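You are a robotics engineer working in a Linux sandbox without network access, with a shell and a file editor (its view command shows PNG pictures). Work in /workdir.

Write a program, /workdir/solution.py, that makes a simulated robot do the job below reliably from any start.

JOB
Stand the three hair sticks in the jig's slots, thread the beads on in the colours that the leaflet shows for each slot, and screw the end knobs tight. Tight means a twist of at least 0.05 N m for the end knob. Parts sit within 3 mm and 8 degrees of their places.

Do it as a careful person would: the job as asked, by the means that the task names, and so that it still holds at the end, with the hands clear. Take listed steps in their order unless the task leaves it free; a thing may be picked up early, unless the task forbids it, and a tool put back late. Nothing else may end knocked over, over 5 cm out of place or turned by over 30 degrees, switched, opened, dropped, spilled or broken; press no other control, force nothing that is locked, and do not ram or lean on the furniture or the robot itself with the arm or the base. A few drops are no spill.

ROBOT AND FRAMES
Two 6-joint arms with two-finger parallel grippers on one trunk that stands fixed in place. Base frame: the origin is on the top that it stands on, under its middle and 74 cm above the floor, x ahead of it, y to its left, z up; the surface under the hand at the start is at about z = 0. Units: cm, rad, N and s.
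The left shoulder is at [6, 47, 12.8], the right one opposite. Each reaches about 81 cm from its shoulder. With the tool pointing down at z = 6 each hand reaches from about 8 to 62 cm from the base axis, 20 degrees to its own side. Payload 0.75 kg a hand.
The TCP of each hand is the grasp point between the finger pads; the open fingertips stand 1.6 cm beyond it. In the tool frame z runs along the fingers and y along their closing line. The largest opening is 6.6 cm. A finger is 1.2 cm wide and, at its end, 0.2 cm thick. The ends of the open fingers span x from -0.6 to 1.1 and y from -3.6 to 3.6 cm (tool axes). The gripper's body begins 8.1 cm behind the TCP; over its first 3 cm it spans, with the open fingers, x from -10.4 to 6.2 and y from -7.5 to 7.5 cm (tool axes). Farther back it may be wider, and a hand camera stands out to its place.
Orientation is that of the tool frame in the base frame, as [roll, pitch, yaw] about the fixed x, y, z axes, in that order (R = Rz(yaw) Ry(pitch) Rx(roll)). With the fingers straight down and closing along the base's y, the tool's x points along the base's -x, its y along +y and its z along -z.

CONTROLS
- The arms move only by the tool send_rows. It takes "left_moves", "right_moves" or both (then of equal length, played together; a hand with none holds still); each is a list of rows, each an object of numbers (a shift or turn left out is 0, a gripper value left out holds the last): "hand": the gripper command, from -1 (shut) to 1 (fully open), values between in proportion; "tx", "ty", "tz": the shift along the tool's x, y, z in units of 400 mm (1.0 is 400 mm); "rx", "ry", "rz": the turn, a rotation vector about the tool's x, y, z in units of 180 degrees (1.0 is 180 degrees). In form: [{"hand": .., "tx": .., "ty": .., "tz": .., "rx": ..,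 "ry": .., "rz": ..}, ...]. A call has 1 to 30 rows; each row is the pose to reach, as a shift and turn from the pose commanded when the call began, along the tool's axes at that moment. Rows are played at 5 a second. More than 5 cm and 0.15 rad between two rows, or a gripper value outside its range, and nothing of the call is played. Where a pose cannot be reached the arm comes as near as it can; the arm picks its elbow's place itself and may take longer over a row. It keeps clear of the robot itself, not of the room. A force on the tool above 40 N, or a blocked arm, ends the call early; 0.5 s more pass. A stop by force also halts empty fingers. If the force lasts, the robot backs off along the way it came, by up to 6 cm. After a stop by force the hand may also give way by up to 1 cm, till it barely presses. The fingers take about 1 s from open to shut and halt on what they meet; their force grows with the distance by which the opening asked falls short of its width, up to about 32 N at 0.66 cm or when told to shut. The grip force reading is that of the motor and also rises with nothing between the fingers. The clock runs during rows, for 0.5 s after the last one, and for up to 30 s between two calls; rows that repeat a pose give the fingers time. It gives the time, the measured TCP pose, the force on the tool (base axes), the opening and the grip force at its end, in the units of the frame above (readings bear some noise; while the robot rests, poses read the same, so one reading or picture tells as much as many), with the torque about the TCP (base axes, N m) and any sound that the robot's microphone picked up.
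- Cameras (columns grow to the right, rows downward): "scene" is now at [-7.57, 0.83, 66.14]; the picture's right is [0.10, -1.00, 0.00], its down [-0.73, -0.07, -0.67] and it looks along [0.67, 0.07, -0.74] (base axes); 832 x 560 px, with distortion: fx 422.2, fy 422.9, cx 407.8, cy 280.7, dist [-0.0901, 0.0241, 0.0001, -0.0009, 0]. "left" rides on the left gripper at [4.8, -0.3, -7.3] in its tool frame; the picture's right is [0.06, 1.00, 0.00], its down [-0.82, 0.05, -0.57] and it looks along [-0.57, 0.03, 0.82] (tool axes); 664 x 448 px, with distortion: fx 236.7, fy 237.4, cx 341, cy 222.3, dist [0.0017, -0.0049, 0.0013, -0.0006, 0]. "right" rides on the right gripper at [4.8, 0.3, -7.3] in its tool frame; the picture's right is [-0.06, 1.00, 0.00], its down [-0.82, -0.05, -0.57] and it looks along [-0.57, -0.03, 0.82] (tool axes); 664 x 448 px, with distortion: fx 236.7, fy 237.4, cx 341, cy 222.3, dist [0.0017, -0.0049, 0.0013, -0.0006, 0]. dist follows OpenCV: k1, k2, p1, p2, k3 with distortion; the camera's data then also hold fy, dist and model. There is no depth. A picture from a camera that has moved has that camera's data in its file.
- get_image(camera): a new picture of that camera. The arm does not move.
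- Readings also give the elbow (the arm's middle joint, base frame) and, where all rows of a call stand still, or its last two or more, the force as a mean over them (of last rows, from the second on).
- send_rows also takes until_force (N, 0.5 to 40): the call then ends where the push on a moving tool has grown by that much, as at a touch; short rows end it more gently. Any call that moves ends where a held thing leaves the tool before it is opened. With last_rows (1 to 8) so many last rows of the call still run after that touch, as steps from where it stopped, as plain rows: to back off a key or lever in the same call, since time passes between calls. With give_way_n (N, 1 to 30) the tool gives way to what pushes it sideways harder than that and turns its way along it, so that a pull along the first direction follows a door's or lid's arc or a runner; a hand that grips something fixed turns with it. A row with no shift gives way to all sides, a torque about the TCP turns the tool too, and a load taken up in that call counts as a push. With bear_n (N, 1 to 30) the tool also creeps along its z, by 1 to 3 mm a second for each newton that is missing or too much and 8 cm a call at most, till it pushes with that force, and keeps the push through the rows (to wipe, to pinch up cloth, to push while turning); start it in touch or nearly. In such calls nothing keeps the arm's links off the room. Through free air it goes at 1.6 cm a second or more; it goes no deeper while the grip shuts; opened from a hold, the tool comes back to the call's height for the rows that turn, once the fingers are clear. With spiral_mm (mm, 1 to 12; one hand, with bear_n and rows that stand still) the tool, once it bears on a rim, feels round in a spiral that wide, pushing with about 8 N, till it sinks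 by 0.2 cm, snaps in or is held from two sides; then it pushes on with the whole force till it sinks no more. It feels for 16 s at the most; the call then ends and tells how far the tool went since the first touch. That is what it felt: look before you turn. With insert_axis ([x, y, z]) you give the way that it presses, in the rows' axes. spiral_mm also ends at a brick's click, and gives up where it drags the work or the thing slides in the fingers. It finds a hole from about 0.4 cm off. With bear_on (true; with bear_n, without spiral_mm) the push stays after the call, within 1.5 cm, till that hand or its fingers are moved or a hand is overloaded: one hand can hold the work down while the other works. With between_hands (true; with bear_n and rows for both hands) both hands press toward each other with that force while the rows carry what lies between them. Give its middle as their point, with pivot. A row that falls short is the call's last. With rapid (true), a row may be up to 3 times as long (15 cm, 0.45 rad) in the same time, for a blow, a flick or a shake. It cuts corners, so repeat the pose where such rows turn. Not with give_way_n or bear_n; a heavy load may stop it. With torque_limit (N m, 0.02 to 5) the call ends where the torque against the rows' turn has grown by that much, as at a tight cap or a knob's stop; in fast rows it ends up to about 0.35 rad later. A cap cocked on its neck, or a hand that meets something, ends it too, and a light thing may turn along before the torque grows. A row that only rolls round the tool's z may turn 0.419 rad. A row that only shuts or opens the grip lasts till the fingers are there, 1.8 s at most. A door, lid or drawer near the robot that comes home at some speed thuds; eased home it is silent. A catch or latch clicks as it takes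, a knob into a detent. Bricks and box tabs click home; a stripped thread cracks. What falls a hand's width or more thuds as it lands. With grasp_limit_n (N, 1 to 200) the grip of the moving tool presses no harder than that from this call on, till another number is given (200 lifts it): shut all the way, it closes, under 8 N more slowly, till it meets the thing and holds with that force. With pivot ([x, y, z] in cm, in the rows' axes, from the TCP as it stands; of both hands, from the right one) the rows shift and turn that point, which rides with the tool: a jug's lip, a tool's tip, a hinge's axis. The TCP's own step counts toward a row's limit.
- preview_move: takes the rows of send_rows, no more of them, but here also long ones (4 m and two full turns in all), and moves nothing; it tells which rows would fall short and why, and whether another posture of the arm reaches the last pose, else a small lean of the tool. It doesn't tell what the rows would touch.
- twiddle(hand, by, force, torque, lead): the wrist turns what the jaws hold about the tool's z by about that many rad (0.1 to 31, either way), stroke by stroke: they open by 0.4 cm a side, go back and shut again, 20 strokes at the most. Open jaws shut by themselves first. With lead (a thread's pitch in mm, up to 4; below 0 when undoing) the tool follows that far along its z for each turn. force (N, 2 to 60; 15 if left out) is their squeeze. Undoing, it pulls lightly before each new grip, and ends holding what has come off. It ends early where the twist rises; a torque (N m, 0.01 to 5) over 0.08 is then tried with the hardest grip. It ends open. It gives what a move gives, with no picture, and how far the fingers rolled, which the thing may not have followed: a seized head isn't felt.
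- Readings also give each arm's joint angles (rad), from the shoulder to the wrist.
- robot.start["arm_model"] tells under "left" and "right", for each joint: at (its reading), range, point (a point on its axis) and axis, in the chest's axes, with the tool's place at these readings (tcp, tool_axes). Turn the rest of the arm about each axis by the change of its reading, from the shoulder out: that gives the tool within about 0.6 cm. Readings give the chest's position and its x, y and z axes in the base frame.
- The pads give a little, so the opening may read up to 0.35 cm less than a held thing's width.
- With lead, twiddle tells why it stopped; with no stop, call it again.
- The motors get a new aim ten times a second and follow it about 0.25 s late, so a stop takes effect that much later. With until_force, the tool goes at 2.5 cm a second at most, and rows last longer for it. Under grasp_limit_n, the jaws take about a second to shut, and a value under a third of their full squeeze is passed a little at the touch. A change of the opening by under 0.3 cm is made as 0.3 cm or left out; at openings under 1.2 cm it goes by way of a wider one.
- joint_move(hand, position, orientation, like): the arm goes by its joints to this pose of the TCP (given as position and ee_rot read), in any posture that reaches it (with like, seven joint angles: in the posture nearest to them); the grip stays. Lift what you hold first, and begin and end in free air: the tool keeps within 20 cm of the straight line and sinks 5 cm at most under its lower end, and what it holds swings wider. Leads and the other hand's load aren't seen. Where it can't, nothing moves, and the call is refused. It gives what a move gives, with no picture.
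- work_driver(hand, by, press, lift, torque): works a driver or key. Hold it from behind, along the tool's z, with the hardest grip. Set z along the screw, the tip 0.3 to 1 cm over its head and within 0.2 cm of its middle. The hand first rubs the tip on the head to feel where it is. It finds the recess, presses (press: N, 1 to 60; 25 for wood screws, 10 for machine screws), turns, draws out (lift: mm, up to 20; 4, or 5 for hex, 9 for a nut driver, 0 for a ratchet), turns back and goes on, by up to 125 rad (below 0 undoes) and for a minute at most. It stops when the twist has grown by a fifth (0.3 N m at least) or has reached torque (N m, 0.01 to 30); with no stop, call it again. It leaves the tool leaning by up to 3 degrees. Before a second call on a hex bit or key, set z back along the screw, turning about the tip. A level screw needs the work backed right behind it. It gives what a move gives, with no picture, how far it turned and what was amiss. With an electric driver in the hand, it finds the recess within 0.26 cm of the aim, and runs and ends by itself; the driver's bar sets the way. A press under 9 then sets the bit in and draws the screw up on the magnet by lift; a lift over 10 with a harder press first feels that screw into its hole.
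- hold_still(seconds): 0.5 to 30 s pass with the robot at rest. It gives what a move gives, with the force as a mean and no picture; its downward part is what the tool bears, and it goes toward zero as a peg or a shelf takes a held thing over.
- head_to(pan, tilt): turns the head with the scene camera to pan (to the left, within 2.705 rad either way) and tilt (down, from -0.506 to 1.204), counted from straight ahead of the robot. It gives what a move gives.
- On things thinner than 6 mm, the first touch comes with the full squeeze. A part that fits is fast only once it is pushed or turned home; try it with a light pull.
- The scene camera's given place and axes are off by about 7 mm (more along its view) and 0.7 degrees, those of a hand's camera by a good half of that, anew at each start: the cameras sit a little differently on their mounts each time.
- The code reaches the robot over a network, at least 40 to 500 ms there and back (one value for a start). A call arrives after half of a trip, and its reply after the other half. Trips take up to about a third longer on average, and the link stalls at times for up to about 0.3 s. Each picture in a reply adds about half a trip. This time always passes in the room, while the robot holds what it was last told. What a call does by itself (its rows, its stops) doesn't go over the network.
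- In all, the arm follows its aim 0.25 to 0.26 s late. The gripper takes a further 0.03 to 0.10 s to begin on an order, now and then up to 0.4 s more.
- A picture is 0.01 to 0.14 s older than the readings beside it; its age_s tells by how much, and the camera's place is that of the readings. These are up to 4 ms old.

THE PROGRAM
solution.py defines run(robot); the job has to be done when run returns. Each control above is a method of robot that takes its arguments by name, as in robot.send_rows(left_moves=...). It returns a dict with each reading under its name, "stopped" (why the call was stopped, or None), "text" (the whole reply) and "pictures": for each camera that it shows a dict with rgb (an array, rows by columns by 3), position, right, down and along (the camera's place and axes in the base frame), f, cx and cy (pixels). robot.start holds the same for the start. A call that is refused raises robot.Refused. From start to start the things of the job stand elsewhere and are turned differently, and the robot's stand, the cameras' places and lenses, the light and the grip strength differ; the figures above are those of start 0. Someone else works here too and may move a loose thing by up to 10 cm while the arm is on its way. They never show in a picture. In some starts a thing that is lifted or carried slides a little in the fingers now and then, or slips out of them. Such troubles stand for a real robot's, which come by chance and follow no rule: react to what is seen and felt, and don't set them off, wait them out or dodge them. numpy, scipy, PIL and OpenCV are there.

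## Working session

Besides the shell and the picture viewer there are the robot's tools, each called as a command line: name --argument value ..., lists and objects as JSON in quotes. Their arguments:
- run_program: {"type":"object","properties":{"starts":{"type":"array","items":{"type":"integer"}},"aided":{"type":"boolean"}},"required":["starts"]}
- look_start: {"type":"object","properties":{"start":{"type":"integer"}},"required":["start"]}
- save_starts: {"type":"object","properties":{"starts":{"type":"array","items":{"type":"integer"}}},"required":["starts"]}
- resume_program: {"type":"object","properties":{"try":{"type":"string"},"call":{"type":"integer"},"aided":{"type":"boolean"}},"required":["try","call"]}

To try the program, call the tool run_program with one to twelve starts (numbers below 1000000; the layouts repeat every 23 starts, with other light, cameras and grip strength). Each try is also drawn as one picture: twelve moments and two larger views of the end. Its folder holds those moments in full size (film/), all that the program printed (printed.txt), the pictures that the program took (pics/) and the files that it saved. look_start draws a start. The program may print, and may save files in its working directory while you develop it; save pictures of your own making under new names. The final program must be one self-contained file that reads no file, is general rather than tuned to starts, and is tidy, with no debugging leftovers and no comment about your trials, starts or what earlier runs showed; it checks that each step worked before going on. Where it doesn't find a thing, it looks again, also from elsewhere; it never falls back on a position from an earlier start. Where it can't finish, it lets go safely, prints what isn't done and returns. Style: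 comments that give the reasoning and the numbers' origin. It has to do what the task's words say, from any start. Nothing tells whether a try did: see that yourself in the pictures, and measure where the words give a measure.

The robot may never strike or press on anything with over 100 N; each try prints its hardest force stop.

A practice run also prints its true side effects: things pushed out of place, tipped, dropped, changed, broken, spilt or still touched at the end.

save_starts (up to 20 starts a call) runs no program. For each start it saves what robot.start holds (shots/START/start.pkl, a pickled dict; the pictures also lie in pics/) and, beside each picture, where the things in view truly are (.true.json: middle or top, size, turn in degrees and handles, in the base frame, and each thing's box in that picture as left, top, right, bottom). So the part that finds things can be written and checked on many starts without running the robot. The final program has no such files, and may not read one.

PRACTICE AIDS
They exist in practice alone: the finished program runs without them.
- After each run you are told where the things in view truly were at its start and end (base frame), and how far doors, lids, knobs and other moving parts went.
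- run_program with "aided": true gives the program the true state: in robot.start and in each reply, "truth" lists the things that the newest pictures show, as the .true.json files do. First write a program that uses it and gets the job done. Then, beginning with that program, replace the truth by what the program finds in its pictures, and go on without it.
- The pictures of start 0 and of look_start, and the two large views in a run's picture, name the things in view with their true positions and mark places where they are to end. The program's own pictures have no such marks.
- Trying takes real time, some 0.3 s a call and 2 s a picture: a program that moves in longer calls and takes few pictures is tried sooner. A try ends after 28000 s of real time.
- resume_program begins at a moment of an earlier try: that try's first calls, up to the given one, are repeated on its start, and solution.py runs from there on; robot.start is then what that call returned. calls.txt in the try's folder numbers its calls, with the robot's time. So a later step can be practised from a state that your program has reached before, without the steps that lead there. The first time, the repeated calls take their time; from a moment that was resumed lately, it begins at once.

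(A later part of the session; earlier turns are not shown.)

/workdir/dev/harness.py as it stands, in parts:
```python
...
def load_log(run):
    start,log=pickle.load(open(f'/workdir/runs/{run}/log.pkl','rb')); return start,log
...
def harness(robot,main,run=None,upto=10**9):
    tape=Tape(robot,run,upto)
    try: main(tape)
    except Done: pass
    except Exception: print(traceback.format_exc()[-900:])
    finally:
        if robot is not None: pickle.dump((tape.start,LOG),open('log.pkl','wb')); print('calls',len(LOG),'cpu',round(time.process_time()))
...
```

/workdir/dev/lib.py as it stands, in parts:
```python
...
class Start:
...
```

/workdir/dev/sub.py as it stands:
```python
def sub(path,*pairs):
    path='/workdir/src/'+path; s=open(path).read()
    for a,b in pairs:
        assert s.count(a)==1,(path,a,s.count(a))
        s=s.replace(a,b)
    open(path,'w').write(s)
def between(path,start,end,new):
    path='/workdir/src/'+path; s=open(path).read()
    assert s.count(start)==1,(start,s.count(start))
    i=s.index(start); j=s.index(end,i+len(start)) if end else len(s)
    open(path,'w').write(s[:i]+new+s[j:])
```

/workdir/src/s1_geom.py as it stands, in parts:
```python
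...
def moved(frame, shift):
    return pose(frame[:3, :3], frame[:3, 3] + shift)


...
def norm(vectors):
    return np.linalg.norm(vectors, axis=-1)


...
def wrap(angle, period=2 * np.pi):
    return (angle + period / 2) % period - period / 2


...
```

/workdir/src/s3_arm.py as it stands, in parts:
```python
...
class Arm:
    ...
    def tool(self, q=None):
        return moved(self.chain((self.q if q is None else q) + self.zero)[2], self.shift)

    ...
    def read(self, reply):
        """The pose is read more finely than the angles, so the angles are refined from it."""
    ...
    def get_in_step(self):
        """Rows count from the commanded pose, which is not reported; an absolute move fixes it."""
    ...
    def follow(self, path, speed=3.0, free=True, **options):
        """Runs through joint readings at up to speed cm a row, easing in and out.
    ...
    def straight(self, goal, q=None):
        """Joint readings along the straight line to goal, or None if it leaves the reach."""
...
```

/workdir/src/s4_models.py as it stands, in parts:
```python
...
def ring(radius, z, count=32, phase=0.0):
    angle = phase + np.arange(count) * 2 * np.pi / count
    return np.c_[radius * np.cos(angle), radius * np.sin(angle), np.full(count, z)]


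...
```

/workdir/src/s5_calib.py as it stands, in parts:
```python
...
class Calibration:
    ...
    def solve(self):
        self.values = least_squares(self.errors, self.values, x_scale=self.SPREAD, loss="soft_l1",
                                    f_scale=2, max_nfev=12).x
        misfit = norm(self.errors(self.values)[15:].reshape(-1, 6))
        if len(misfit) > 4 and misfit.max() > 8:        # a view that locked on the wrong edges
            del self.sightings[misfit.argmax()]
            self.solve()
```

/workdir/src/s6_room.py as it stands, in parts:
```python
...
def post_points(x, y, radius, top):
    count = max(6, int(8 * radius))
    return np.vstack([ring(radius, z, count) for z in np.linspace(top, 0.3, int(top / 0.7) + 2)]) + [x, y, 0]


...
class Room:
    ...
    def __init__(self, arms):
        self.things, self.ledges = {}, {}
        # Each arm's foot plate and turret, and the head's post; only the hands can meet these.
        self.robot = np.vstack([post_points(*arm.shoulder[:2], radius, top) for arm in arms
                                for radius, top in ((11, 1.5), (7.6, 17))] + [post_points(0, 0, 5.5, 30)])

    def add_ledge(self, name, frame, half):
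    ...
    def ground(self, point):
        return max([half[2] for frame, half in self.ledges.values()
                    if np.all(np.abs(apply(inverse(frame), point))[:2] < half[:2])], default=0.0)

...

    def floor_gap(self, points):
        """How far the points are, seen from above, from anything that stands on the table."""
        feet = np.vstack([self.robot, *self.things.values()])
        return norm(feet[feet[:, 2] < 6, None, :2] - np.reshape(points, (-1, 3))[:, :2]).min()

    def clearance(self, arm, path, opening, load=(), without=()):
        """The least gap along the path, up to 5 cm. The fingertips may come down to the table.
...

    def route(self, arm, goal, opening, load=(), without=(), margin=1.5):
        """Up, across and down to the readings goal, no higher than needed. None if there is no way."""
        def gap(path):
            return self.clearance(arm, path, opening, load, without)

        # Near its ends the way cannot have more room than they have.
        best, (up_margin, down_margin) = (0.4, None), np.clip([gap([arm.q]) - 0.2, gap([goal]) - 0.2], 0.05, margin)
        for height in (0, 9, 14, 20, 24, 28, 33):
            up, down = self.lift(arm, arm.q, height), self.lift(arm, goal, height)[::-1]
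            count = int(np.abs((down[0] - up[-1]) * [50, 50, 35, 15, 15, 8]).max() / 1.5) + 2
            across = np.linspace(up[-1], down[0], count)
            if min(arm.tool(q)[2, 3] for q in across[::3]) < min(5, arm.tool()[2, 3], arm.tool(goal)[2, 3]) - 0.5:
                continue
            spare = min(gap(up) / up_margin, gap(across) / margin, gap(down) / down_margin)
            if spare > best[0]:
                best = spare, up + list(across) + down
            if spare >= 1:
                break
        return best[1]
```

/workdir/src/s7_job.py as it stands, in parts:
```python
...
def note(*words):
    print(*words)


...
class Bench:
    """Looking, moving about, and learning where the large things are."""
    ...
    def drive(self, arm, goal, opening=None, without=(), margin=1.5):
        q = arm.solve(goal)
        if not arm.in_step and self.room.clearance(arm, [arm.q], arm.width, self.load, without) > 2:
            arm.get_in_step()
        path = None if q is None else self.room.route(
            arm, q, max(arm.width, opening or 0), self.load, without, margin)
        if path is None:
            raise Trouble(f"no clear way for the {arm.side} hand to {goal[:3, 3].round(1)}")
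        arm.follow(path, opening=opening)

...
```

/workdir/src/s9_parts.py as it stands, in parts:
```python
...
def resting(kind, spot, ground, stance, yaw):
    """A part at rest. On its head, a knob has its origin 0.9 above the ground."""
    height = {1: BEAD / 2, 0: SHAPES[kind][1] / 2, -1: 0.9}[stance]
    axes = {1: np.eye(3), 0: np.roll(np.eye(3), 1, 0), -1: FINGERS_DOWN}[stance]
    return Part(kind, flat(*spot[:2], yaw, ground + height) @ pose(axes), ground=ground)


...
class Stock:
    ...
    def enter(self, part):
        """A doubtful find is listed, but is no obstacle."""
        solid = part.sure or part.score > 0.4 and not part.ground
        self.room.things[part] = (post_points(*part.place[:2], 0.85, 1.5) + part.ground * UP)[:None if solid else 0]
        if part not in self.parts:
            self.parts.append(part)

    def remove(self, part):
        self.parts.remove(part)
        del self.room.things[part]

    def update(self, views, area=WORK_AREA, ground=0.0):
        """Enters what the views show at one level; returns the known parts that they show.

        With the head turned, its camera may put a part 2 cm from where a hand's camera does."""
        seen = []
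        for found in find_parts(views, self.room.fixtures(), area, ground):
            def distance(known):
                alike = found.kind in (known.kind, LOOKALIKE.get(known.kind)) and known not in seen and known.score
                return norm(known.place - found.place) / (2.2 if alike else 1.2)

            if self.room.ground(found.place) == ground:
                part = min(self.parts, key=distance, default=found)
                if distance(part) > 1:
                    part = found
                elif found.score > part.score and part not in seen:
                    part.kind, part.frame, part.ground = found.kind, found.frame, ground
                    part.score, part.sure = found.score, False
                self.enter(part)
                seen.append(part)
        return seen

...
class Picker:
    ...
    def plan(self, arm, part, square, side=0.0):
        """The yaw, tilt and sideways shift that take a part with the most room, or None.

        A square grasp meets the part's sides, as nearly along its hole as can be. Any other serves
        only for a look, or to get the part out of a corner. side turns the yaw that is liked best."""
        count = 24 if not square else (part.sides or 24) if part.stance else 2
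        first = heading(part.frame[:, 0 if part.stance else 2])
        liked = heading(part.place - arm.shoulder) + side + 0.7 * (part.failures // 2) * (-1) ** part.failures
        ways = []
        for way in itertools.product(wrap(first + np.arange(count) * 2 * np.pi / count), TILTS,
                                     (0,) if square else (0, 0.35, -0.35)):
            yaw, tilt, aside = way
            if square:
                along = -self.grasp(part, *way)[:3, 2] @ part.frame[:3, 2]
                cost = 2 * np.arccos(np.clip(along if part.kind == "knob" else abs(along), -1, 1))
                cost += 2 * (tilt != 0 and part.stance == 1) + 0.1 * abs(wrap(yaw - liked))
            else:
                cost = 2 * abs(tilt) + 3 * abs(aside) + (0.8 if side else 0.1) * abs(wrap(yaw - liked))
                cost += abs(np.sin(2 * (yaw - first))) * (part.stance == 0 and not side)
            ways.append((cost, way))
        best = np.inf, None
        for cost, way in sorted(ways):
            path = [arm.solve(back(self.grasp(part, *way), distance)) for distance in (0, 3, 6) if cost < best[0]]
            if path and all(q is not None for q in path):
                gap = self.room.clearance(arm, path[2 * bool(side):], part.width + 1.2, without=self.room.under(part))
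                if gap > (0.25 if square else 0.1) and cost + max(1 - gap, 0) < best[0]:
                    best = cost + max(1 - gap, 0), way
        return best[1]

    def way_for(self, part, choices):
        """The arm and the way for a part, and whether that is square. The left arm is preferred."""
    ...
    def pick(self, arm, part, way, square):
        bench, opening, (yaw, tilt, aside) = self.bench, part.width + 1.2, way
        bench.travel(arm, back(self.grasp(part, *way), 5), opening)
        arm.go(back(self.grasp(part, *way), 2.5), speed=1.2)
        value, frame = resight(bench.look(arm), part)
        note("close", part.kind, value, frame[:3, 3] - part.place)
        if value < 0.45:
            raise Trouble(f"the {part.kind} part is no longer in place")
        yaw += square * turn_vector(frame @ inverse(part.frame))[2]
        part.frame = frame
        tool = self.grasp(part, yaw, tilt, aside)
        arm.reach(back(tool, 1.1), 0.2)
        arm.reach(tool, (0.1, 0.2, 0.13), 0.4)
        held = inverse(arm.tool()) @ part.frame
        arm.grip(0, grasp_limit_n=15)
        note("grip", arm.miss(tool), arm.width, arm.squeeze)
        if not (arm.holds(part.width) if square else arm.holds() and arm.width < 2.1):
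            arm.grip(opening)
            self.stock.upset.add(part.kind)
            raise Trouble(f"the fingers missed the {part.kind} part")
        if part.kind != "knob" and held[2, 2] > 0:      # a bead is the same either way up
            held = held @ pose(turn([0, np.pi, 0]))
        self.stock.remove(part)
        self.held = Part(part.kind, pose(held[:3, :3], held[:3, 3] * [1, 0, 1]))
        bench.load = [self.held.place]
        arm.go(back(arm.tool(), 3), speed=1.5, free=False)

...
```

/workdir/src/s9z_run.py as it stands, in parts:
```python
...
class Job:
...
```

```bash
cd /workdir && cat > /tmp/a.py <<'E'
exec(open('dev/harness.py').read())
import re
start,log=load_log('040_start19')
b=Bench(Start(start)); arm=b.left
out=[o for o in pickle.load(open('runs/040_start19/probe.pkl','rb')) if o[0][1] and o[3]<2]
for R,H in ((11,1.5),(10.3,8.5),(10.7,9),(11,9),(11,9.5)):
    b.room.robot=np.vstack([post_points(*arm.shoulder[:2], radius, top) for radius, top in ((R, H), (7.6, 17))])
    d=[]
    for centre,dd,yaw,z,tilt,tools,text in out:
        k=int(re.search(r'\(row (\d+): ([^;]*);',text).group(1))-1
        for j,t in enumerate(tools):
            q=arm.solve(t)
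            if q is None or b.room.clearance(arm,[q],2.8)<0.25: break
        d.append((k-j)*0.6)
    d=np.array(d); print(R,H,'model stops earlier by',np.percentile(d,[0,2,5,25,50,75,95]),(d<0).sum(),len(d))
E
python /tmp/a.py; ls shots | wc -l; python - <<'E'
import json,glob,numpy as np
rows=[]
for d in sorted(glob.glob('/workdir/shots/*')):
    f=glob.glob(d+'/pics/*scene.true.json')
    if not f: continue
    t=json.load(open(f[0]))
    t=t if isinstance(t,list) else t.get('things',t)
    try:
        P=np.array([x.get('middle',x.get('centre'))[:2] for x in t if 'bead' in x['name'] or 'knob' in x['name']])
        rows.append((d.split('/')[-1],np.hypot(*(P-[6,47]).T).min().round(1),np.hypot(*P.T).min().round(1)))
    except Exception as e: print(e,str(t)[:200]); break
print(rows)
E
cat src/s4b_find.py; grep -n "class Part" -A45 src/s4_models.py
```

```text
11 1.5 model stops earlier by [-7.8  -4.63 -2.4  -1.8  -1.2   0.    2.4 ] 109 165
10.3 8.5 model stops earlier by [-5.4  -4.03 -2.28  0.    0.6   1.2   2.88] 34 165
10.7 9 model stops earlier by [-4.8  -2.83  0.    0.6   1.8   2.4   3.6 ] 7 165
11 9 model stops earlier by [-4.2  -2.23  0.    1.2   1.8   2.4   4.2 ] 7 165
11 9.5 model stops earlier by [-4.2  -1.63  0.6   1.2   2.4   3.    5.88] 7 165
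12
[('0', np.float64(30.1), np.float64(26.6)), ('1', np.float64(14.2), np.float64(27.2)), ('10', np.float64(17.2), np.float64(22.1)), ('11', np.float64(28.3), np.float64(24.3)), ('2', np.float64(25.1), np.float64(26.2)), ('3', np.float64(17.3), np.float64(21.7)), ('4', np.float64(20.0), np.float64(19.0)), ('5', np.float64(21.2), np.float64(19.2)), ('6', np.float64(19.4), np.float64(23.6)), ('7', np.float64(18.0), np.float64(15.2)), ('8', np.float64(19.4), np.float64(15.7)), ('9', np.float64(24.0), np.float64(19.0))]


# ---------------------------------------------------------------- finding beads and knobs

WORK_AREA, CELL = (-4, 63, -27, 57), 0.2
# Each kind's log(red / green) and log(blue / green) after white balance, and how much they vary.
HUES = {"white": (0.01, -0.06, 0.07, 0.10), "pink": (0.58, 0.2, 0.2, 0.13), "yellow": (0.13, -0.85, 0.08, 0.3),
        "knob": (0.27, -0.8, 0.08, 0.28), "green": (-0.6, -0.52, 0.2, 0.16), "blue": (-0.4, 0.5, 0.13, 0.09)}


def tones(colours):
    """Two measures of hue, which light and shade change little, and one of brightness."""
    red, green, blue = np.moveaxis(np.log(colours + 8), -1, 0)
    return np.stack([red - green, blue - green, 0.5 * np.log(colours.mean(-1) + 8)], -1)


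def likeness(tone, kind):
    hue = HUES[kind]
    return np.exp(-0.25 * (((tone[..., :2] - hue[:2]) / hue[2:]) ** 2).sum(-1))


def open_table(view, tall_things, z, area):
    """The picture redrawn on the level z, and where nothing known hides that level."""
    top, seen = from_above(view, z, area, CELL)
    eye, seen = view.camera[:3, 3], np.uint8(seen)
    for cloud in tall_things:
        cloud = cloud[cloud[:, 2] > z - 0.3]
        if len(cloud):
            shadow = eye[:2] + (cloud[:, :2] - eye[:2]) * (eye[2] - z) / np.maximum(eye[2] - cloud[:, 2:], 2)
            cv2.fillConvexPoly(seen, cv2.convexHull(np.int32((shadow - area[::2])[:, ::-1] / CELL + 0.5)), 0)
    return top, seen


def part_scores(view, tall_things, area, ground):
    """For each kind a map of spots of its colour and size, and a map of how well the view shows them."""
    top, seen = open_table(view, tall_things, ground + 0.8, area)
    eye, corner = view.camera[:3, 3] - ground * UP, np.array(area[::2])
    cells = np.stack(np.indices(seen.shape, np.float32), -1)
    slant = (cells * CELL + corner - eye[:2]) / (eye[2] - 0.8)
    tone = tones(blurred(top, 0.6))

    def at(offset):
        return sample(tone, (cells + offset / CELL)[..., ::-1])

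    # Rings inside, just outside and well outside a bead's outline, which a slanted view draws out.
    inner, outer, far = (np.array([at(radius * way + share * slant * (unit(slant) @ way)[..., None])
                                   for way in ring(1, 0, 12)[:, :2]])
                         for radius, share in ((0.5, 0.2), (1.08, 0.65), (1.7, 0.65)))
    hue_gap, light_gap = norm((inner - outer)[..., :2]), np.maximum(inner - outer, 0)[..., 2]
    # One side in twelve may match its background by chance. White stands out by its brightness too.
    coloured, white = (np.clip(np.partition(gap, 1, axis=0)[1] / 0.2 - 0.25, 0, 1)
                       for gap in (hue_gap, np.hypot(hue_gap, light_gap)))
    overflow = np.median(norm((outer - far)[..., :2]), 0) / (np.median(norm((inner - far)[..., :2]), 0) + 0.05)
    own = np.median(inner, 0)
    hole = np.clip((own - at(0.3 * slant))[..., 2] / 0.08, 0, 1)
    cues = {"white": white, "yellow": coloured * (0.7 + 0.3 * hole), "knob": coloured * (1 - 0.4 * hole)}
    scores = [cues.get(kind, coloured) * likeness(own, kind) * np.clip(2 - 4 * overflow, 0, 1) for kind in HUES]
    pixels_per_cm = view.focal[0] / eye[2] / (1 + norm(slant) ** 2)
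    return np.float32(scores), cv2.erode(seen, np.ones((7, 7))) * np.clip(pixels_per_cm - 2.5, 0, 7)


def find_parts(views, tall_things, area, ground):
    """Parts resting at the height ground on which the views agree, the surest first."""
    total, weight = 0, 0
    for view in views:
        scores, quality = part_scores(view, tall_things, area, ground)
        total = total + np.array([cv2.dilate(score, np.ones((3, 3))) for score in scores]) * quality
        weight = weight + quality
    total, parts = np.array([blurred(score / (weight + 0.5), 1.2) for score in total]), []
    while total.max() > 0.25:
        kind, i, j = np.unravel_index(total.argmax(), total.shape)
        frame = flat(area[0] + i * CELL, area[2] + j * CELL, 0, ground + BEAD / 2)
        parts.append(Part(list(HUES)[kind], frame, total.max(), ground))
        total[:, max(i - 7, 0):i + 8, max(j - 7, 0):j + 8] = 0
    return parts
242:class Part:
243-    """A bead or a knob. frame is in the base frame, or in the tool's while the part is held."""
244-
245-    def __init__(self, kind, frame, score=1.0, ground=0.0):
246-        self.kind, self.frame, self.score, self.ground = kind, frame, score, ground
247-        self.sure, self.failures = False, 0
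248-
249-    outline = property(lambda self: SHAPES[self.kind][0])
250-    sides = property(lambda self: SHAPES[self.kind][2])
251-    place = property(lambda self: self.frame[:3, 3])
252-    stance = property(lambda self: round(self.frame[2, 2]))         # 1 on its foot, 0 on its side, -1 on its head
253-
254-    @property
255-    def width(self):
256-        """Between the fingers; a six-sided bead that lies on its side is taken by its corners."""
257-        return SHAPES[self.kind][1] / (np.cos(np.pi / 6) if self.sides == 6 and self.stance == 0 else 1)
258-
259-    def edges(self, held=False):
260-        def visible(view, frame):
261-            eye = unit(inverse(frame)[:3, 3])
262-            end = np.sign(eye[2])
263-            holed = abs(eye[2]) > 0.55 and (self.kind != "knob" or end < 0)
264-            return solid_edges([self.outline], [(ring(0.258, 0.46 * end), 0)] * int(holed), 1.5, held)(view, frame)
265-        return visible
```

```bash
cd /workdir && cat > /tmp/e.py <<'E'
exec(open('dev/sub.py').read())
sub('src/s6_room.py',
('''        # Each arm's foot plate and turret, and the head's post; only the hands can meet these.
        self.robot = np.vstack([post_points(*arm.shoulder[:2], radius, top) for arm in arms
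                                for radius, top in ((11, 1.5), (7.6, 17))] + [post_points(0, 0, 5.5, 30)])
''','''        # The head's post and each arm's foot and turret (x, y, radius, top); only the hands can meet these.
        # A foot counts as large as the space that the robot keeps its hands out of, which preview_move tells.
        self.posts = np.array([(0, 0, 5.5, 30)] + [(*arm.shoulder[:2], *size) for arm in arms
                                                   for size in ((10.7, 9), (7.6, 17))])
        self.robot = np.vstack([post_points(*post) for post in self.posts])
'''),
('''    def floor_gap(self, points):''','''    def on_robot(self, point):
        return np.any(norm(self.posts[:, :2] - point[:2]) < self.posts[:, 2])

    def floor_gap(self, points):'''),
('''    def route(self, arm, goal, opening, load=(), without=(), margin=1.5):''',
'''    def way_out(self, arm, opening, load, without):
        """The short step, sideways and upwards, that gives a hemmed-in hand the most room."""
        steps = [arm.straight(moved(arm.tool(), shift)) for shift in ring(2.5, 1, 12)]
        return max(filter(None, steps), default=[arm.q],
                   key=lambda path: sum(self.clearance(arm, [q], opening, load, without) for q in path))

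    def route(self, arm, goal, opening, load=(), without=(), margin=1.5):'''))
sub('src/s7_job.py',
('''        q = arm.solve(goal)
        if not arm.in_step and self.room.clearance(arm, [arm.q], arm.width, self.load, without) > 2:
            arm.get_in_step()
        path = None if q is None else self.room.route(
            arm, q, max(arm.width, opening or 0), self.load, without, margin)
        if path is None:
''','''        q, hand = arm.solve(goal), (max(arm.width, opening or 0), self.load, without)
        if not arm.in_step and self.room.clearance(arm, [arm.q], *hand) > 2:
            arm.get_in_step()
        path = None if q is None else self.room.route(arm, q, *hand, margin)
        if path is None and self.room.clearance(arm, [arm.q], *hand) < 0.3:
            arm.follow(self.room.way_out(arm, *hand), speed=1.2, free=False)
            note("way out", arm.tool()[:3, 3], self.room.clearance(arm, [arm.q], *hand))
            path = None if q is None else self.room.route(arm, q, *hand, margin)
        if path is None:
'''))
sub('src/s9_parts.py',
('''            if self.room.ground(found.place) == ground:
''','''            if self.room.ground(found.place) == ground and not self.room.on_robot(found.place):
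'''),
('''                cost += abs(np.sin(2 * (yaw - first))) * (part.stance == 0 and not side)
            ways.append((cost, way))
''','''                cost += abs(np.sin(2 * (yaw - first))) * (part.stance == 0 and not side)
            cost += sum(0.9 for old in part.tried if abs(wrap(yaw - old[0])) < 0.7 and abs(tilt - old[1]) < 0.2)
            ways.append((cost, way))
'''),
('''        bench, opening, (yaw, tilt, aside) = self.bench, part.width + 1.2, way
''','''        bench, opening, (yaw, tilt, aside) = self.bench, part.width + 1.2, way
        part.tried.append(way)
'''))
sub('src/s4_models.py',
('''        self.sure, self.failures = False, 0
''','''        self.sure, self.failures, self.tried = False, 0, []         # tried: the grasps that did not get it
'''))
E
python /tmp/e.py; grep -n "def ring" -A6 src/*.py; cat > /tmp/a.py <<'E'
exec(open('dev/harness.py').read())
start,log=load_log('040_start19')
job=Job(Start(start)); b=job.bench; arm=b.left
for kind in ('white','knob'):
  for r in (11.8,12.5,13.5,14.2,15,16,17,18):
    row=[]
    for d in (-2.0,-1.4,-0.7,0):
        p=resting(kind,np.array([6,47])+r*np.array([np.cos(d),np.sin(d)]),0.,1,0.2); job.stock.enter(p)
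        a,way,sq=job.picker.way_for(p,[True,False]) if not b.calibrated.update(b.arms) else None
        look=job.picker.plan(arm,p,False,0)
        row.append(None if way is None else (round(np.degrees(wrap(way[0]-d))),way[1],sq,look is not None)); job.stock.remove(p)
    print(kind,r,row)
E
python /tmp/a.py
```

```text
src/s4_models.py:13:def ring(radius, z, count=32, phase=0.0):
src/s4_models.py-14-    angle = phase + np.arange(count) * 2 * np.pi / count
src/s4_models.py-15-    return np.c_[radius * np.cos(angle), radius * np.sin(angle), np.full(count, z)]
src/s4_models.py-16-
src/s4_models.py-17-
src/s4_models.py-18-def rectangle(x, y, z):
src/s4_models.py-19-    return np.array([(-x, -y, z), (x, -y, z), (x, y, z), (-x, y, z)])
white 11.8 [(6, -0.3, False, True), (2, -0.45, False, True), (7, -0.3, False, True), (-4, -0.3, False, True)]
white 12.5 [(6, -0.3, True, True), (2, -0.3, True, True), (7, -0.3, True, True), (-4, -0.3, True, True)]
white 13.5 [(6, -0.3, True, True), (2, -0.3, True, True), (7, -0.3, True, True), (-4, -0.3, True, True)]
white 14.2 [(36, 0, True, True), (32, 0, True, True), (7, -0.15, True, True), (-34, 0, True, True)]
white 15 [(36, 0, True, True), (32, 0, True, True), (37, 0, True, True), (-34, 0, True, True)]
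white 16 [(6, 0, True, True), (2, 0, True, True), (7, 0, True, True), (-4, 0, True, True)]
white 17 [(6, 0, True, True), (2, 0, True, True), (7, 0, True, True), (-4, 0, True, True)]
white 18 [(6, 0, True, True), (2, 0, True, True), (7, 0, True, True), (-4, 0, True, True)]
knob 11.8 [(6, -0.3, False, True), (2, -0.3, False, True), (7, -0.3, False, True), (-4, -0.3, False, True)]
knob 12.5 [(6, -0.3, True, True), (2, -0.3, True, True), (7, -0.3, True, True), (-4, -0.3, True, True)]
knob 13.5 [(6, -0.3, True, True), (2, -0.3, True, True), (7, -0.3, True, True), (-4, -0.3, True, True)]
knob 14.2 [(6, -0.15, True, True), (2, -0.15, True, True), (7, -0.15, True, True), (-4, -0.15, True, True)]
knob 15 [(36, 0, True, True), (32, 0, True, True), (37, 0, True, True), (-34, 0, True, True)]
knob 16 [(6, 0, True, True), (2, 0, True, True), (7, 0, True, True), (-4, 0, True, True)]
knob 17 [(6, 0, True, True), (2, 0, True, True), (7, 0, True, True), (-4, 0, True, True)]
knob 18 [(6, 0, True, True), (2, 0, True, True), (7, 0, True, True), (-4, 0, True, True)]Traceback (most recent call last):
  File "/tmp/e.py", line 2, in <module>
    sub('src/s6_room.py',
    ~~~^^^^^^^^^^^^^^^^^^
    ('''        # Each arm's foot plate and turret, and the head's post; only the hands can meet these.
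    ^^^^^^^^^^^^^^^^^^^^^^^^^^^^^^^^^^^^^^^^^^^^^^^^^^^^^^^^^^^^^^^^^^^^^^^^^^^^^^^^^^^^^^^^^^^^^^^^^^^
    ...<18 lines>...
    
    
        def route(self, arm, goal, opening, load=(), without=(), margin=1.5):'''))
        ^^^^^^^^^^^^^^^^^^^^^^^^^^^^^^^^^^^^^^^^^^^^^^^^^^^^^^^^^^^^^^^^^^^^^^^^^^
  File "<string>", line 2, in sub
FileNotFoundError: [Errno 2] No such file or directory: '/workdir/src/src/s6_room.py'
```

```bash
cd /workdir && sed -i "s#sub('src/#sub('#" /tmp/e.py && python /tmp/e.py && python /tmp/a.py
```

```text
white 11.8 [(6, -0.58, True, True), (2, -0.58, True, True), (7, -0.58, True, True), (-4, -0.58, True, True)]
white 12.5 [(6, -0.58, True, True), (2, -0.58, True, True), (7, -0.58, True, True), (-4, -0.58, True, True)]
white 13.5 [(6, -0.45, True, True), (2, -0.45, True, True), (7, -0.45, True, True), (-4, -0.45, True, True)]
white 14.2 [(6, -0.45, True, True), (2, -0.45, True, True), (7, -0.45, True, True), (-4, -0.45, True, True)]
white 15 [(6, -0.45, True, True), (2, -0.45, True, True), (7, -0.45, True, True), (-4, -0.45, True, True)]
white 16 [(51, 0, True, True), (-88, 0, True, True), (7, -0.3, True, True), (86, 0, True, True)]
white 17 [(51, 0, True, True), (-43, 0, True, True), (37, 0, True, True), (41, 0, True, True)]
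white 18 [(36, 0, True, True), (32, 0, True, True), (37, 0, True, True), (-34, 0, True, True)]
knob 11.8 [(6, -0.58, True, True), (2, -0.58, True, True), (7, -0.58, True, True), (-4, -0.58, True, True)]
knob 12.5 [(6, -0.58, True, True), (2, -0.58, True, True), (7, -0.58, True, True), (-4, -0.58, True, True)]
knob 13.5 [(6, -0.45, True, True), (2, -0.45, True, True), (7, -0.45, True, True), (-4, -0.45, True, True)]
knob 14.2 [(6, -0.45, True, True), (2, -0.45, True, True), (7, -0.45, True, True), (-4, -0.45, True, True)]
knob 15 [(6, -0.45, True, True), (2, -0.45, True, True), (7, -0.45, True, True), (-4, -0.45, True, True)]
knob 16 [(51, 0, True, True), (-88, 0, True, True), (7, -0.3, True, True), (86, 0, True, True)]
knob 17 [(51, 0, True, True), (47, 0, True, True), (52, 0, True, True), (-49, 0, True, True)]
knob 18 [(36, 0, True, True), (32, 0, True, True), (37, 0, True, True), (-34, 0, True, True)]
```

```bash
cd /workdir && cat src/s9b_pins.py src/s7b_leaflet.py
```

```text
# ---------------------------------------------------------------- beads and knobs on the sticks

BEAD_FLOOR = 10.2       # along a stick, where the lowest bead rests on the collar
STROKE = 2.8            # the last joint turns by 3.05 either way; turning down tightens
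KNOB_GRIP = SEAT + BEAD_FLOOR + LAYERS * BEAD + 0.42 + FINGERTIP       # the fingertips stay clear of the beads
PLAY = 0.8              # a pin's lean in its slot (0.4) and the arm's error together


def leant(stick, point):
    """The stick leant about its foot to pass through a point."""
    return pose(swing(stick[:3, 2], point - stick[:3, 3]) @ stick[:3, :3], stick[:3, 3])


def find_topmost(view, part):
    """Shifts the topmost part on a pin on to its outline and its colour. None if it is not there."""
    shifts = level_shifts(PLAY, 0.03)
    moves = (view.project(part.place + shifts) - view.project(part.place))[:, None]
    # A bead's sides mirror the jig and the pin hides the far part of its top.
    facing = heading(inverse(part.frame) @ view.camera[:, 3])
    face = np.vstack([ring(0.52, 0.6, 12, facing)[np.arange(-4, 5)], ring(0.7, 0.4, 12, facing)[np.arange(-3, 4)]])
    colour = likeness(tones(sample(view.image, view.project(apply(part.frame, face)) + moves)), part.kind).mean(1)
    # Without its colour no outline scores above 0.3; the white plate and the brass pin lend theirs some.
    best, frame = 0.48 if part.kind in ("white", "knob") else 0.33, None
    edges = solid_edges([part.outline], spacing=1.5)
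    for yaw in np.radians(range(0, 360 // (part.sides or 24), 15)):
        _, pixels, normals = edges(view, inverse(view.camera) @ part.frame @ flat(0, 0, yaw))
        score = contrast(view, pixels + moves, normals).mean(1) * (0.3 + colour) if len(pixels) > 12 else colour * 0
        if score.max() > best:
            best, frame = score.max(), moved(part.frame, shifts[score.argmax()]) @ flat(0, 0, yaw)
    note("topmost", part.kind, best, None if frame is None else frame[:3, 3] - part.place)
    if frame is None:
        return None
    return Fit(edges, [(view, view.camera)], frame, [0.05, 0.05, 0.05, 0.02, 0.02, 0.1], (2, 1.5)).frame[:3, 3]


def find_tip(view, stick, reach):
    """Where a standing stick's pin ends, and a score to 0.6: its brass is yellower than what is round it."""
    frame, tip = inverse(view.camera) @ stick, apply(stick, (0, 0, STICK_LENGTH))
    _, pixels, normals = solid_edges([BRASS_WORK[0]], spacing=0.5, held=True)(view, frame)
    onward = normals @ unit(view.project(tip) - view.project(tip - UP))
    end, sides, shifts = onward > 0.5, np.abs(onward) < 0.3, level_shifts(reach, 0.02)
    trials = pixels + (view.project(tip + shifts) - view.project(tip))[:, None]
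    yellow = np.float32(np.clip(view.image @ [0.5, 0.5, -1], -40, 80) / 120)
    score = (sample(yellow, trials - 1.3 * normals) - sample(yellow, trials + 1.3 * normals)) @ (
        end / end.sum() + sides / sides.sum()) / 2
    return tip + shifts[score.argmax()], score.max()


class Pins:
    """Threads beads on the standing sticks and screws the knobs on, all with the left hand."""

    def __init__(self, bench, picker, pattern):
        self.bench, self.arm, self.picker = bench, bench.left, picker
        self.kinds = [beads + ["knob"] for beads in pattern]
        self.turned = [0.0, 0.0, 0.0]       # how far each knob was turned on its thread

    def seated(self, slot):
        return self.bench.jig @ flat(0, SLOTS[slot], 0, SEAT)

    def part_on(self, slot, layer):
        """A part in its place. A knob starts 0.4 above the beads and comes down on them in about 38 rad."""
        gap = 0.4 * max(0, 1 - self.turned[slot] / 38) if layer == LAYERS else 0
        return Part(self.kinds[slot][layer], moved(self.seated(slot), (BEAD_FLOOR + BEAD * (layer + 0.5) + gap) * UP))

    def look_down(self, slot, yaw=0.0):
        bench, arm, stick = self.bench, self.arm, self.seated(slot)
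        bench.travel(arm, pointing_down(apply(stick, (0, 0, STICK_LENGTH + 4.5)), heading(stick[:, 0]) + yaw), 3.0)
        return bench.look(arm)

    def is_on(self, slot, layer):
        """Glare can hide a colour from one side, so a no takes two looks."""
        return any(find_topmost(self.look_down(slot, yaw), self.part_on(slot, layer)) is not None for yaw in (0, -0.8))

    def over_pin(self, stick, height):
        """The tool pose that holds the part's foot on the pin's line, height above its tip."""
        part = self.picker.held
        level = pointing_down((0, 0, 0), heading(self.bench.jig[:, 0]))[:3, :3]
        rotation = swing(level @ part.frame[:3, 2], stick[:3, 2]) @ level
        return pose(rotation, apply(stick, (0, 0, STICK_LENGTH + height)) - rotation @ apply(part.frame, (0, 0, -0.6)))

    def aim(self, slot, layer):
        """Brings the part just over the pin, which leans a little in its slot. Returns the stick's pose.

        Part and pin are seen in one picture, so the camera's and the arm's errors mostly cancel.
        A blue bead fades into the mat, so the part is first seen against the jig."""
        bench, arm, stick = self.bench, self.arm, self.seated(slot)
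        bench.travel(arm, moved(self.over_pin(stick, 4), bench.jig[:3, :3] @ (-8.5, np.copysign(2.9, -SLOTS[slot]), 0)))
        views = [bench.look(arm)]
        bench.travel(arm, self.over_pin(stick, 4.5))
        arm.reach(self.over_pin(stick, 4), 0.2)
        views.append(bench.look(arm))
        if not self.picker.sight_held(arm, views):
            raise Trouble("the part was not made out in the hand")
        # From the third bead on the tip is seen against the bead below, and a yellow one hides it.
        # That bead sits within 0.15 of the pin's line, though.
        below = find_topmost(views[-1], self.part_on(slot, layer - 1)) if layer > 1 else None
        if below is None:
            tip, score = find_tip(views[-1], stick, PLAY)
            if score < 0.15 or layer > 2:
                raise Trouble(f"the pin in slot {slot + 1} was not made out")
        else:
            tip, score = find_tip(views[-1], leant(stick, below), 0.15)
            if score < 0.2:
                tip = apply(leant(stick, below), (0, 0, STICK_LENGTH))
        note("pin", score, apply(inverse(stick), tip))
        stick = leant(stick, tip)
        arm.go(self.over_pin(stick, 1.5), speed=0.6)
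        arm.reach(self.over_pin(stick, 0.45), (0.06, 0.06, 0.2), 0.4)
        return stick

    def thread(self, slot, layer):
        """Slides the held bead down to just over its seat and lets go.

        If the bead is held up on the way, the soft arm lags its command."""
        bench, arm = self.bench, self.arm
        stick = self.aim(slot, layer)
        for height in [-0.55, -0.9] + [-1.4 - BEAD * k for k in range(LAYERS - layer)]:
            arm.go(self.over_pin(stick, height), speed=0.4, free=False)
            note("  down", height, arm.miss(self.over_pin(stick, height)))
            if arm.miss(self.over_pin(stick, height))[2] < (-0.35 if height > -2 else -0.6):
                raise Trouble("the bead did not slide down the pin")
        clear = self.over_pin(stick, 2.9)
        self.picker.release(arm, 2.8)
        arm.go(clear, speed=1.5)
        bench.room.things["stood", slot] = stick_points(stick[:3, 3], 0.8, 16.7)

    def has_caught(self, slot):
        """Lifts the knob by a bead's height and back. If it is on the thread, the beads stay put in the picture.

        Only a clear no counts, for drawing away a knob that has caught would pull the stick out."""
        bench, arm = self.bench, self.arm
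        before, rest = bench.look(arm), arm.tool()
        arm.go(moved(rest, BEAD * UP), speed=0.4, free=False)
        after = bench.look(arm)
        stick = leant(self.seated(slot), apply(rest, self.picker.held.place))
        facing = heading(inverse(stick) @ before.camera[:, 3])
        wall = apply(stick, np.vstack([ring(0.75, z, 16, facing)[[-1, 0, 1]] for z in np.arange(9.5, 14.6, 0.1)]))
        colours = sample(before.image, before.project(wall))
        risen, stayed = (norm(sample(after.image, view.project(wall)) - colours).mean() for view in (before, after))
        note("follow", risen, stayed)
        if stayed < risen / 2:
            return False
        arm.go(rest, speed=0.4, free=False)
        return True

    def start_knob(self, slot):
        """Presses the knob on the thread and turns it for one stroke."""
        arm = self.arm
        stick = self.aim(slot, LAYERS)
        arm.grip(0, grasp_limit_n=200)
        arm.go(self.over_pin(stick, -0.45), speed=0.25, free=False)
        note("pressed", arm.miss(self.over_pin(stick, -0.45)), arm.reply["left_force"])
        start, caught = arm.q[5], True
        try:
            arm.roll(-STROKE, 0.25, torque_limit=0.05)
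            self.turned[slot] = start - arm.q[5]
            arm.relax()
            caught = self.has_caught(slot)
        finally:
            if caught:
                self.picker.release(arm, 3.2)
        if not caught:
            raise Trouble("the knob did not catch the thread")

    def take_knob(self, slot, raised):
        """Shuts the fingers on a knob that is on its pin, with the wrist turned back for a stroke."""
        bench, arm, knob = self.bench, self.arm, self.part_on(slot, LAYERS)
        level = KNOB_GRIP + raised
        if norm(arm.tool()[:3, 3] - knob.place) > 2:
            bench.travel(arm, pointing_down(knob.place + 4.5 * UP), 3.2)
            arm.go(pointing_down(np.r_[knob.place[:2], level]), speed=0.8)
        arm.grip(3.2)
        arm.roll(STROKE, 0.4)
        place = find_topmost(bench.look(arm), knob)
        if place is None:
            raise Trouble("the knob was not made out on its pin")
        tool = pointing_down(np.r_[place[:2], level], heading(arm.tool()[:, 1]) - np.pi / 2)
        arm.reach(tool @ pose(position=(-0.05, 0, 0)), (0.08, 0.15, 0.12), 0.3)
        arm.grip(0, grasp_limit_n=200)
        note("regrip", arm.miss(tool), arm.width, arm.squeeze)
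        arm.relax()

    def tighten(self, slot):
        """Strokes till the twist rises, then slow turns well past the 0.05 N m asked.

        The fingers slip at about 0.13 N m, so they stop at 0.09."""
        arm, raised = self.arm, 0.0
        self.bench.room.things["stood", slot] = stick_points(self.seated(slot)[:3, 3], 0.8, 18.1)
        try:
            for _ in range(16):
                self.take_knob(slot, raised)
                if not arm.holds(1.27):     # wider than a squeezed knob: the fingers are on the top bead
                    raised += 0.15 * (arm.width > 1)
                    continue
                start = arm.q[5]
                free = arm.roll(1 - STROKE, 0.22, torque_limit=0.04) and arm.roll(-STROKE, 0.1, torque_limit=0.04)
                self.turned[slot] += start - arm.q[5]
                note("stroke", free, self.turned[slot], arm.width, arm.reply["left_ft_torque"][2])
                if not free and arm.q[5] > 1 - STROKE and self.snug():
                    return
        finally:
            arm.grip(3.2)
        raise Trouble("the knob did not come tight")

    def snug(self):
        """Tight means that the twist twice ends a slow turn, and at the same angle."""
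        arm, ends = self.arm, []
        for _ in range(2):
            arm.roll(min(arm.command[5] + 0.25, 2.95), 0.1)
            if arm.roll(max(arm.command[5] - 1.2, -2.95), 0.05, torque_limit=0.09):
                note("snug: no stop", arm.q[5], arm.reply["left_ft_torque"][2])
                return False
            ends.append(arm.q[5])
            note("snug", arm.q[5], arm.width, arm.reply["left_ft_torque"][2])
        arm.roll(min(arm.command[5] + 0.22, 2.95), 0.1)       # back to the middle of the blade's play in its slot
        return abs(ends[0] - ends[1]) < 0.3 and arm.holds(1.27)

    def straighten(self, slot):
        """Leaning in its slot a stick would put its knob up to 0.5 off its place; 0.3 is allowed.

        Seen at a slant a knob seems 0.08 farther off than it is: views from opposite sides differ by twice that."""
        bench, arm, knob, extra = self.bench, self.arm, self.part_on(slot, LAYERS), np.zeros(3)
        for attempt in range(7):
            view = self.look_down(slot)
            place = find_topmost(view, knob)
            if place is None:
                raise Trouble("the knob is not on its pin")
            place = place - 0.08 * unit((place - view.camera[:3, 3]) * [1, 1, 0])
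            lean = (apply(bench.drift(view), place) - knob.place) * [1, 1, 0]
            note("lean", slot, lean, place - knob.place)
            if norm(lean) < 0.19 + 0.015 * attempt:
                return
            if attempt:                     # what is left after a push is the hand's own error
                extra = np.clip(extra + 0.7 * lean, -0.25, 0.25)
            tool = pointing_down(np.r_[place[:2], KNOB_GRIP], heading(bench.jig[:, 0]))
            arm.go(back(tool, 1), speed=1)
            arm.reach(tool, 0.1, 0.4)
            arm.grip(0, grasp_limit_n=8)
            # The fingers centre the knob between them, but along their faces it stays as it was taken.
            upright = moved(tool, -lean - extra) @ pose(position=(arm.miss(tool)[0], 0, 0))
            arm.reach(upright, (0.04, 0.04, 0.2), 0.3)
            note("upright", arm.miss(upright), arm.width)
            arm.grip(3.0)
        print(f"The stick in slot {slot + 1} may still lean in its slot.")


# ---------------------------------------------------------------- reading the leaflet

LAYERS = 4
# The printed colours as log(red / green) and log(blue / green) against the paper.
INKS = {"white": (0.04, -0.07), "pink": (0.86, 0.29), "yellow": (0.27, -0.97),
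        "green": (-0.53, -0.43), "blue": (-0.27, 0.52)}
# Distance, yaw and lean of the views of the drawing: close, for a drawn bead is only half a cm high.
LEAFLET_VIEWS = ((17, 0, 0.5), (20, 0, 0.4), (18, -0.4, 0.5), (18, 0.4, 0.5), (23, 0, 0.3), (16, -0.2, 0.4))


def read_drawing(view, leaflet):
    """The beads of slots 1 to 3, from the bottom up, in the drawing of the finished sticks; or None.

    The drawing is in the leaflet's lowest row, with slot 1 (one dot) on the left. Its sticks are
    found by what does not depend on the beads: a brass knob and collar over a black blade."""
    cell = 0.04
    across, up = np.meshgrid(np.arange(-1.5, 11.5, cell), np.arange(14, 4, -cell))
    panel = sample(view.image, view.project(apply(leaflet, on_sheet(across, up))))
    paper = blurred(cv2.morphologyEx(blurred(panel, 2), cv2.MORPH_CLOSE, np.ones((1, 31))), 6)
    panel = blurred(panel / (paper + 1) * 200, 1.5)
    light = np.clip(panel.mean(2) / 100 - 0.7, 0, 1)
    brass = np.clip(np.minimum(-tones(panel)[..., 1] / 0.6, panel[..., 0] / 80), 0, 1)
    best = 0.0, None
    for pitch in np.arange(2.3, 3.0, 0.05) / cell:          # between the sticks; the other sizes go with it
        def at(image, down, aside=0.0):
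            return shifted(np.float32(image), (down * pitch, aside * pitch))

        cues = [at(brass, 0), at(brass, 1), at(light, -0.23), 1 - at(brass, 1.2),
                1 - at(light, 1.25), 1 - at(light, 1.55), at(light, 1.35, -0.17), at(light, 1.35, 0.17)]
        stick = blurred(np.prod(cues, 0), 2)
        for drop in np.arange(0.04, 0.18, 0.02):
            score = np.min([at(stick, k * drop, k) for k in range(3)], 0)
            if score.max() > best[0]:
                best = score.max(), (np.unravel_index(score.argmax(), score.shape), pitch, drop)
    if best[0] < 0.1:
        return None
    (row, column), pitch, drop = best[1]
    spots = [[(column + k * pitch, row + (k * drop + 0.235 + 0.194 * above) * pitch) for above in range(LAYERS)[::-1]]
             for k in range(3)]
    hues = tones(sample(panel, spots))[..., :2]
    gaps = norm(hues[:, :, None] - np.array(list(INKS.values())))
    note("leaflet", best[0], pitch * cell, drop, gaps.min(2).max())
    return [[list(INKS)[k] for k in beads] for beads in gaps.argmin(2)] if gaps.min(2).max() < 0.35 else None


def read_leaflet(bench):
    """Reads the drawing with the left hand's camera, from one place after another till two readings agree."""
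    readings = []
    for distance, yaw, lean in LEAFLET_VIEWS:
        view = bench.look_at(bench.left, apply(bench.leaflet, on_sheet(5, 9)), distance, yaw, lean)
        reading = view and read_drawing(view, bench.leaflet)
        if reading and reading in readings:
            return reading
        readings.append(reading)
    raise Trouble("the leaflet could not be read")
```

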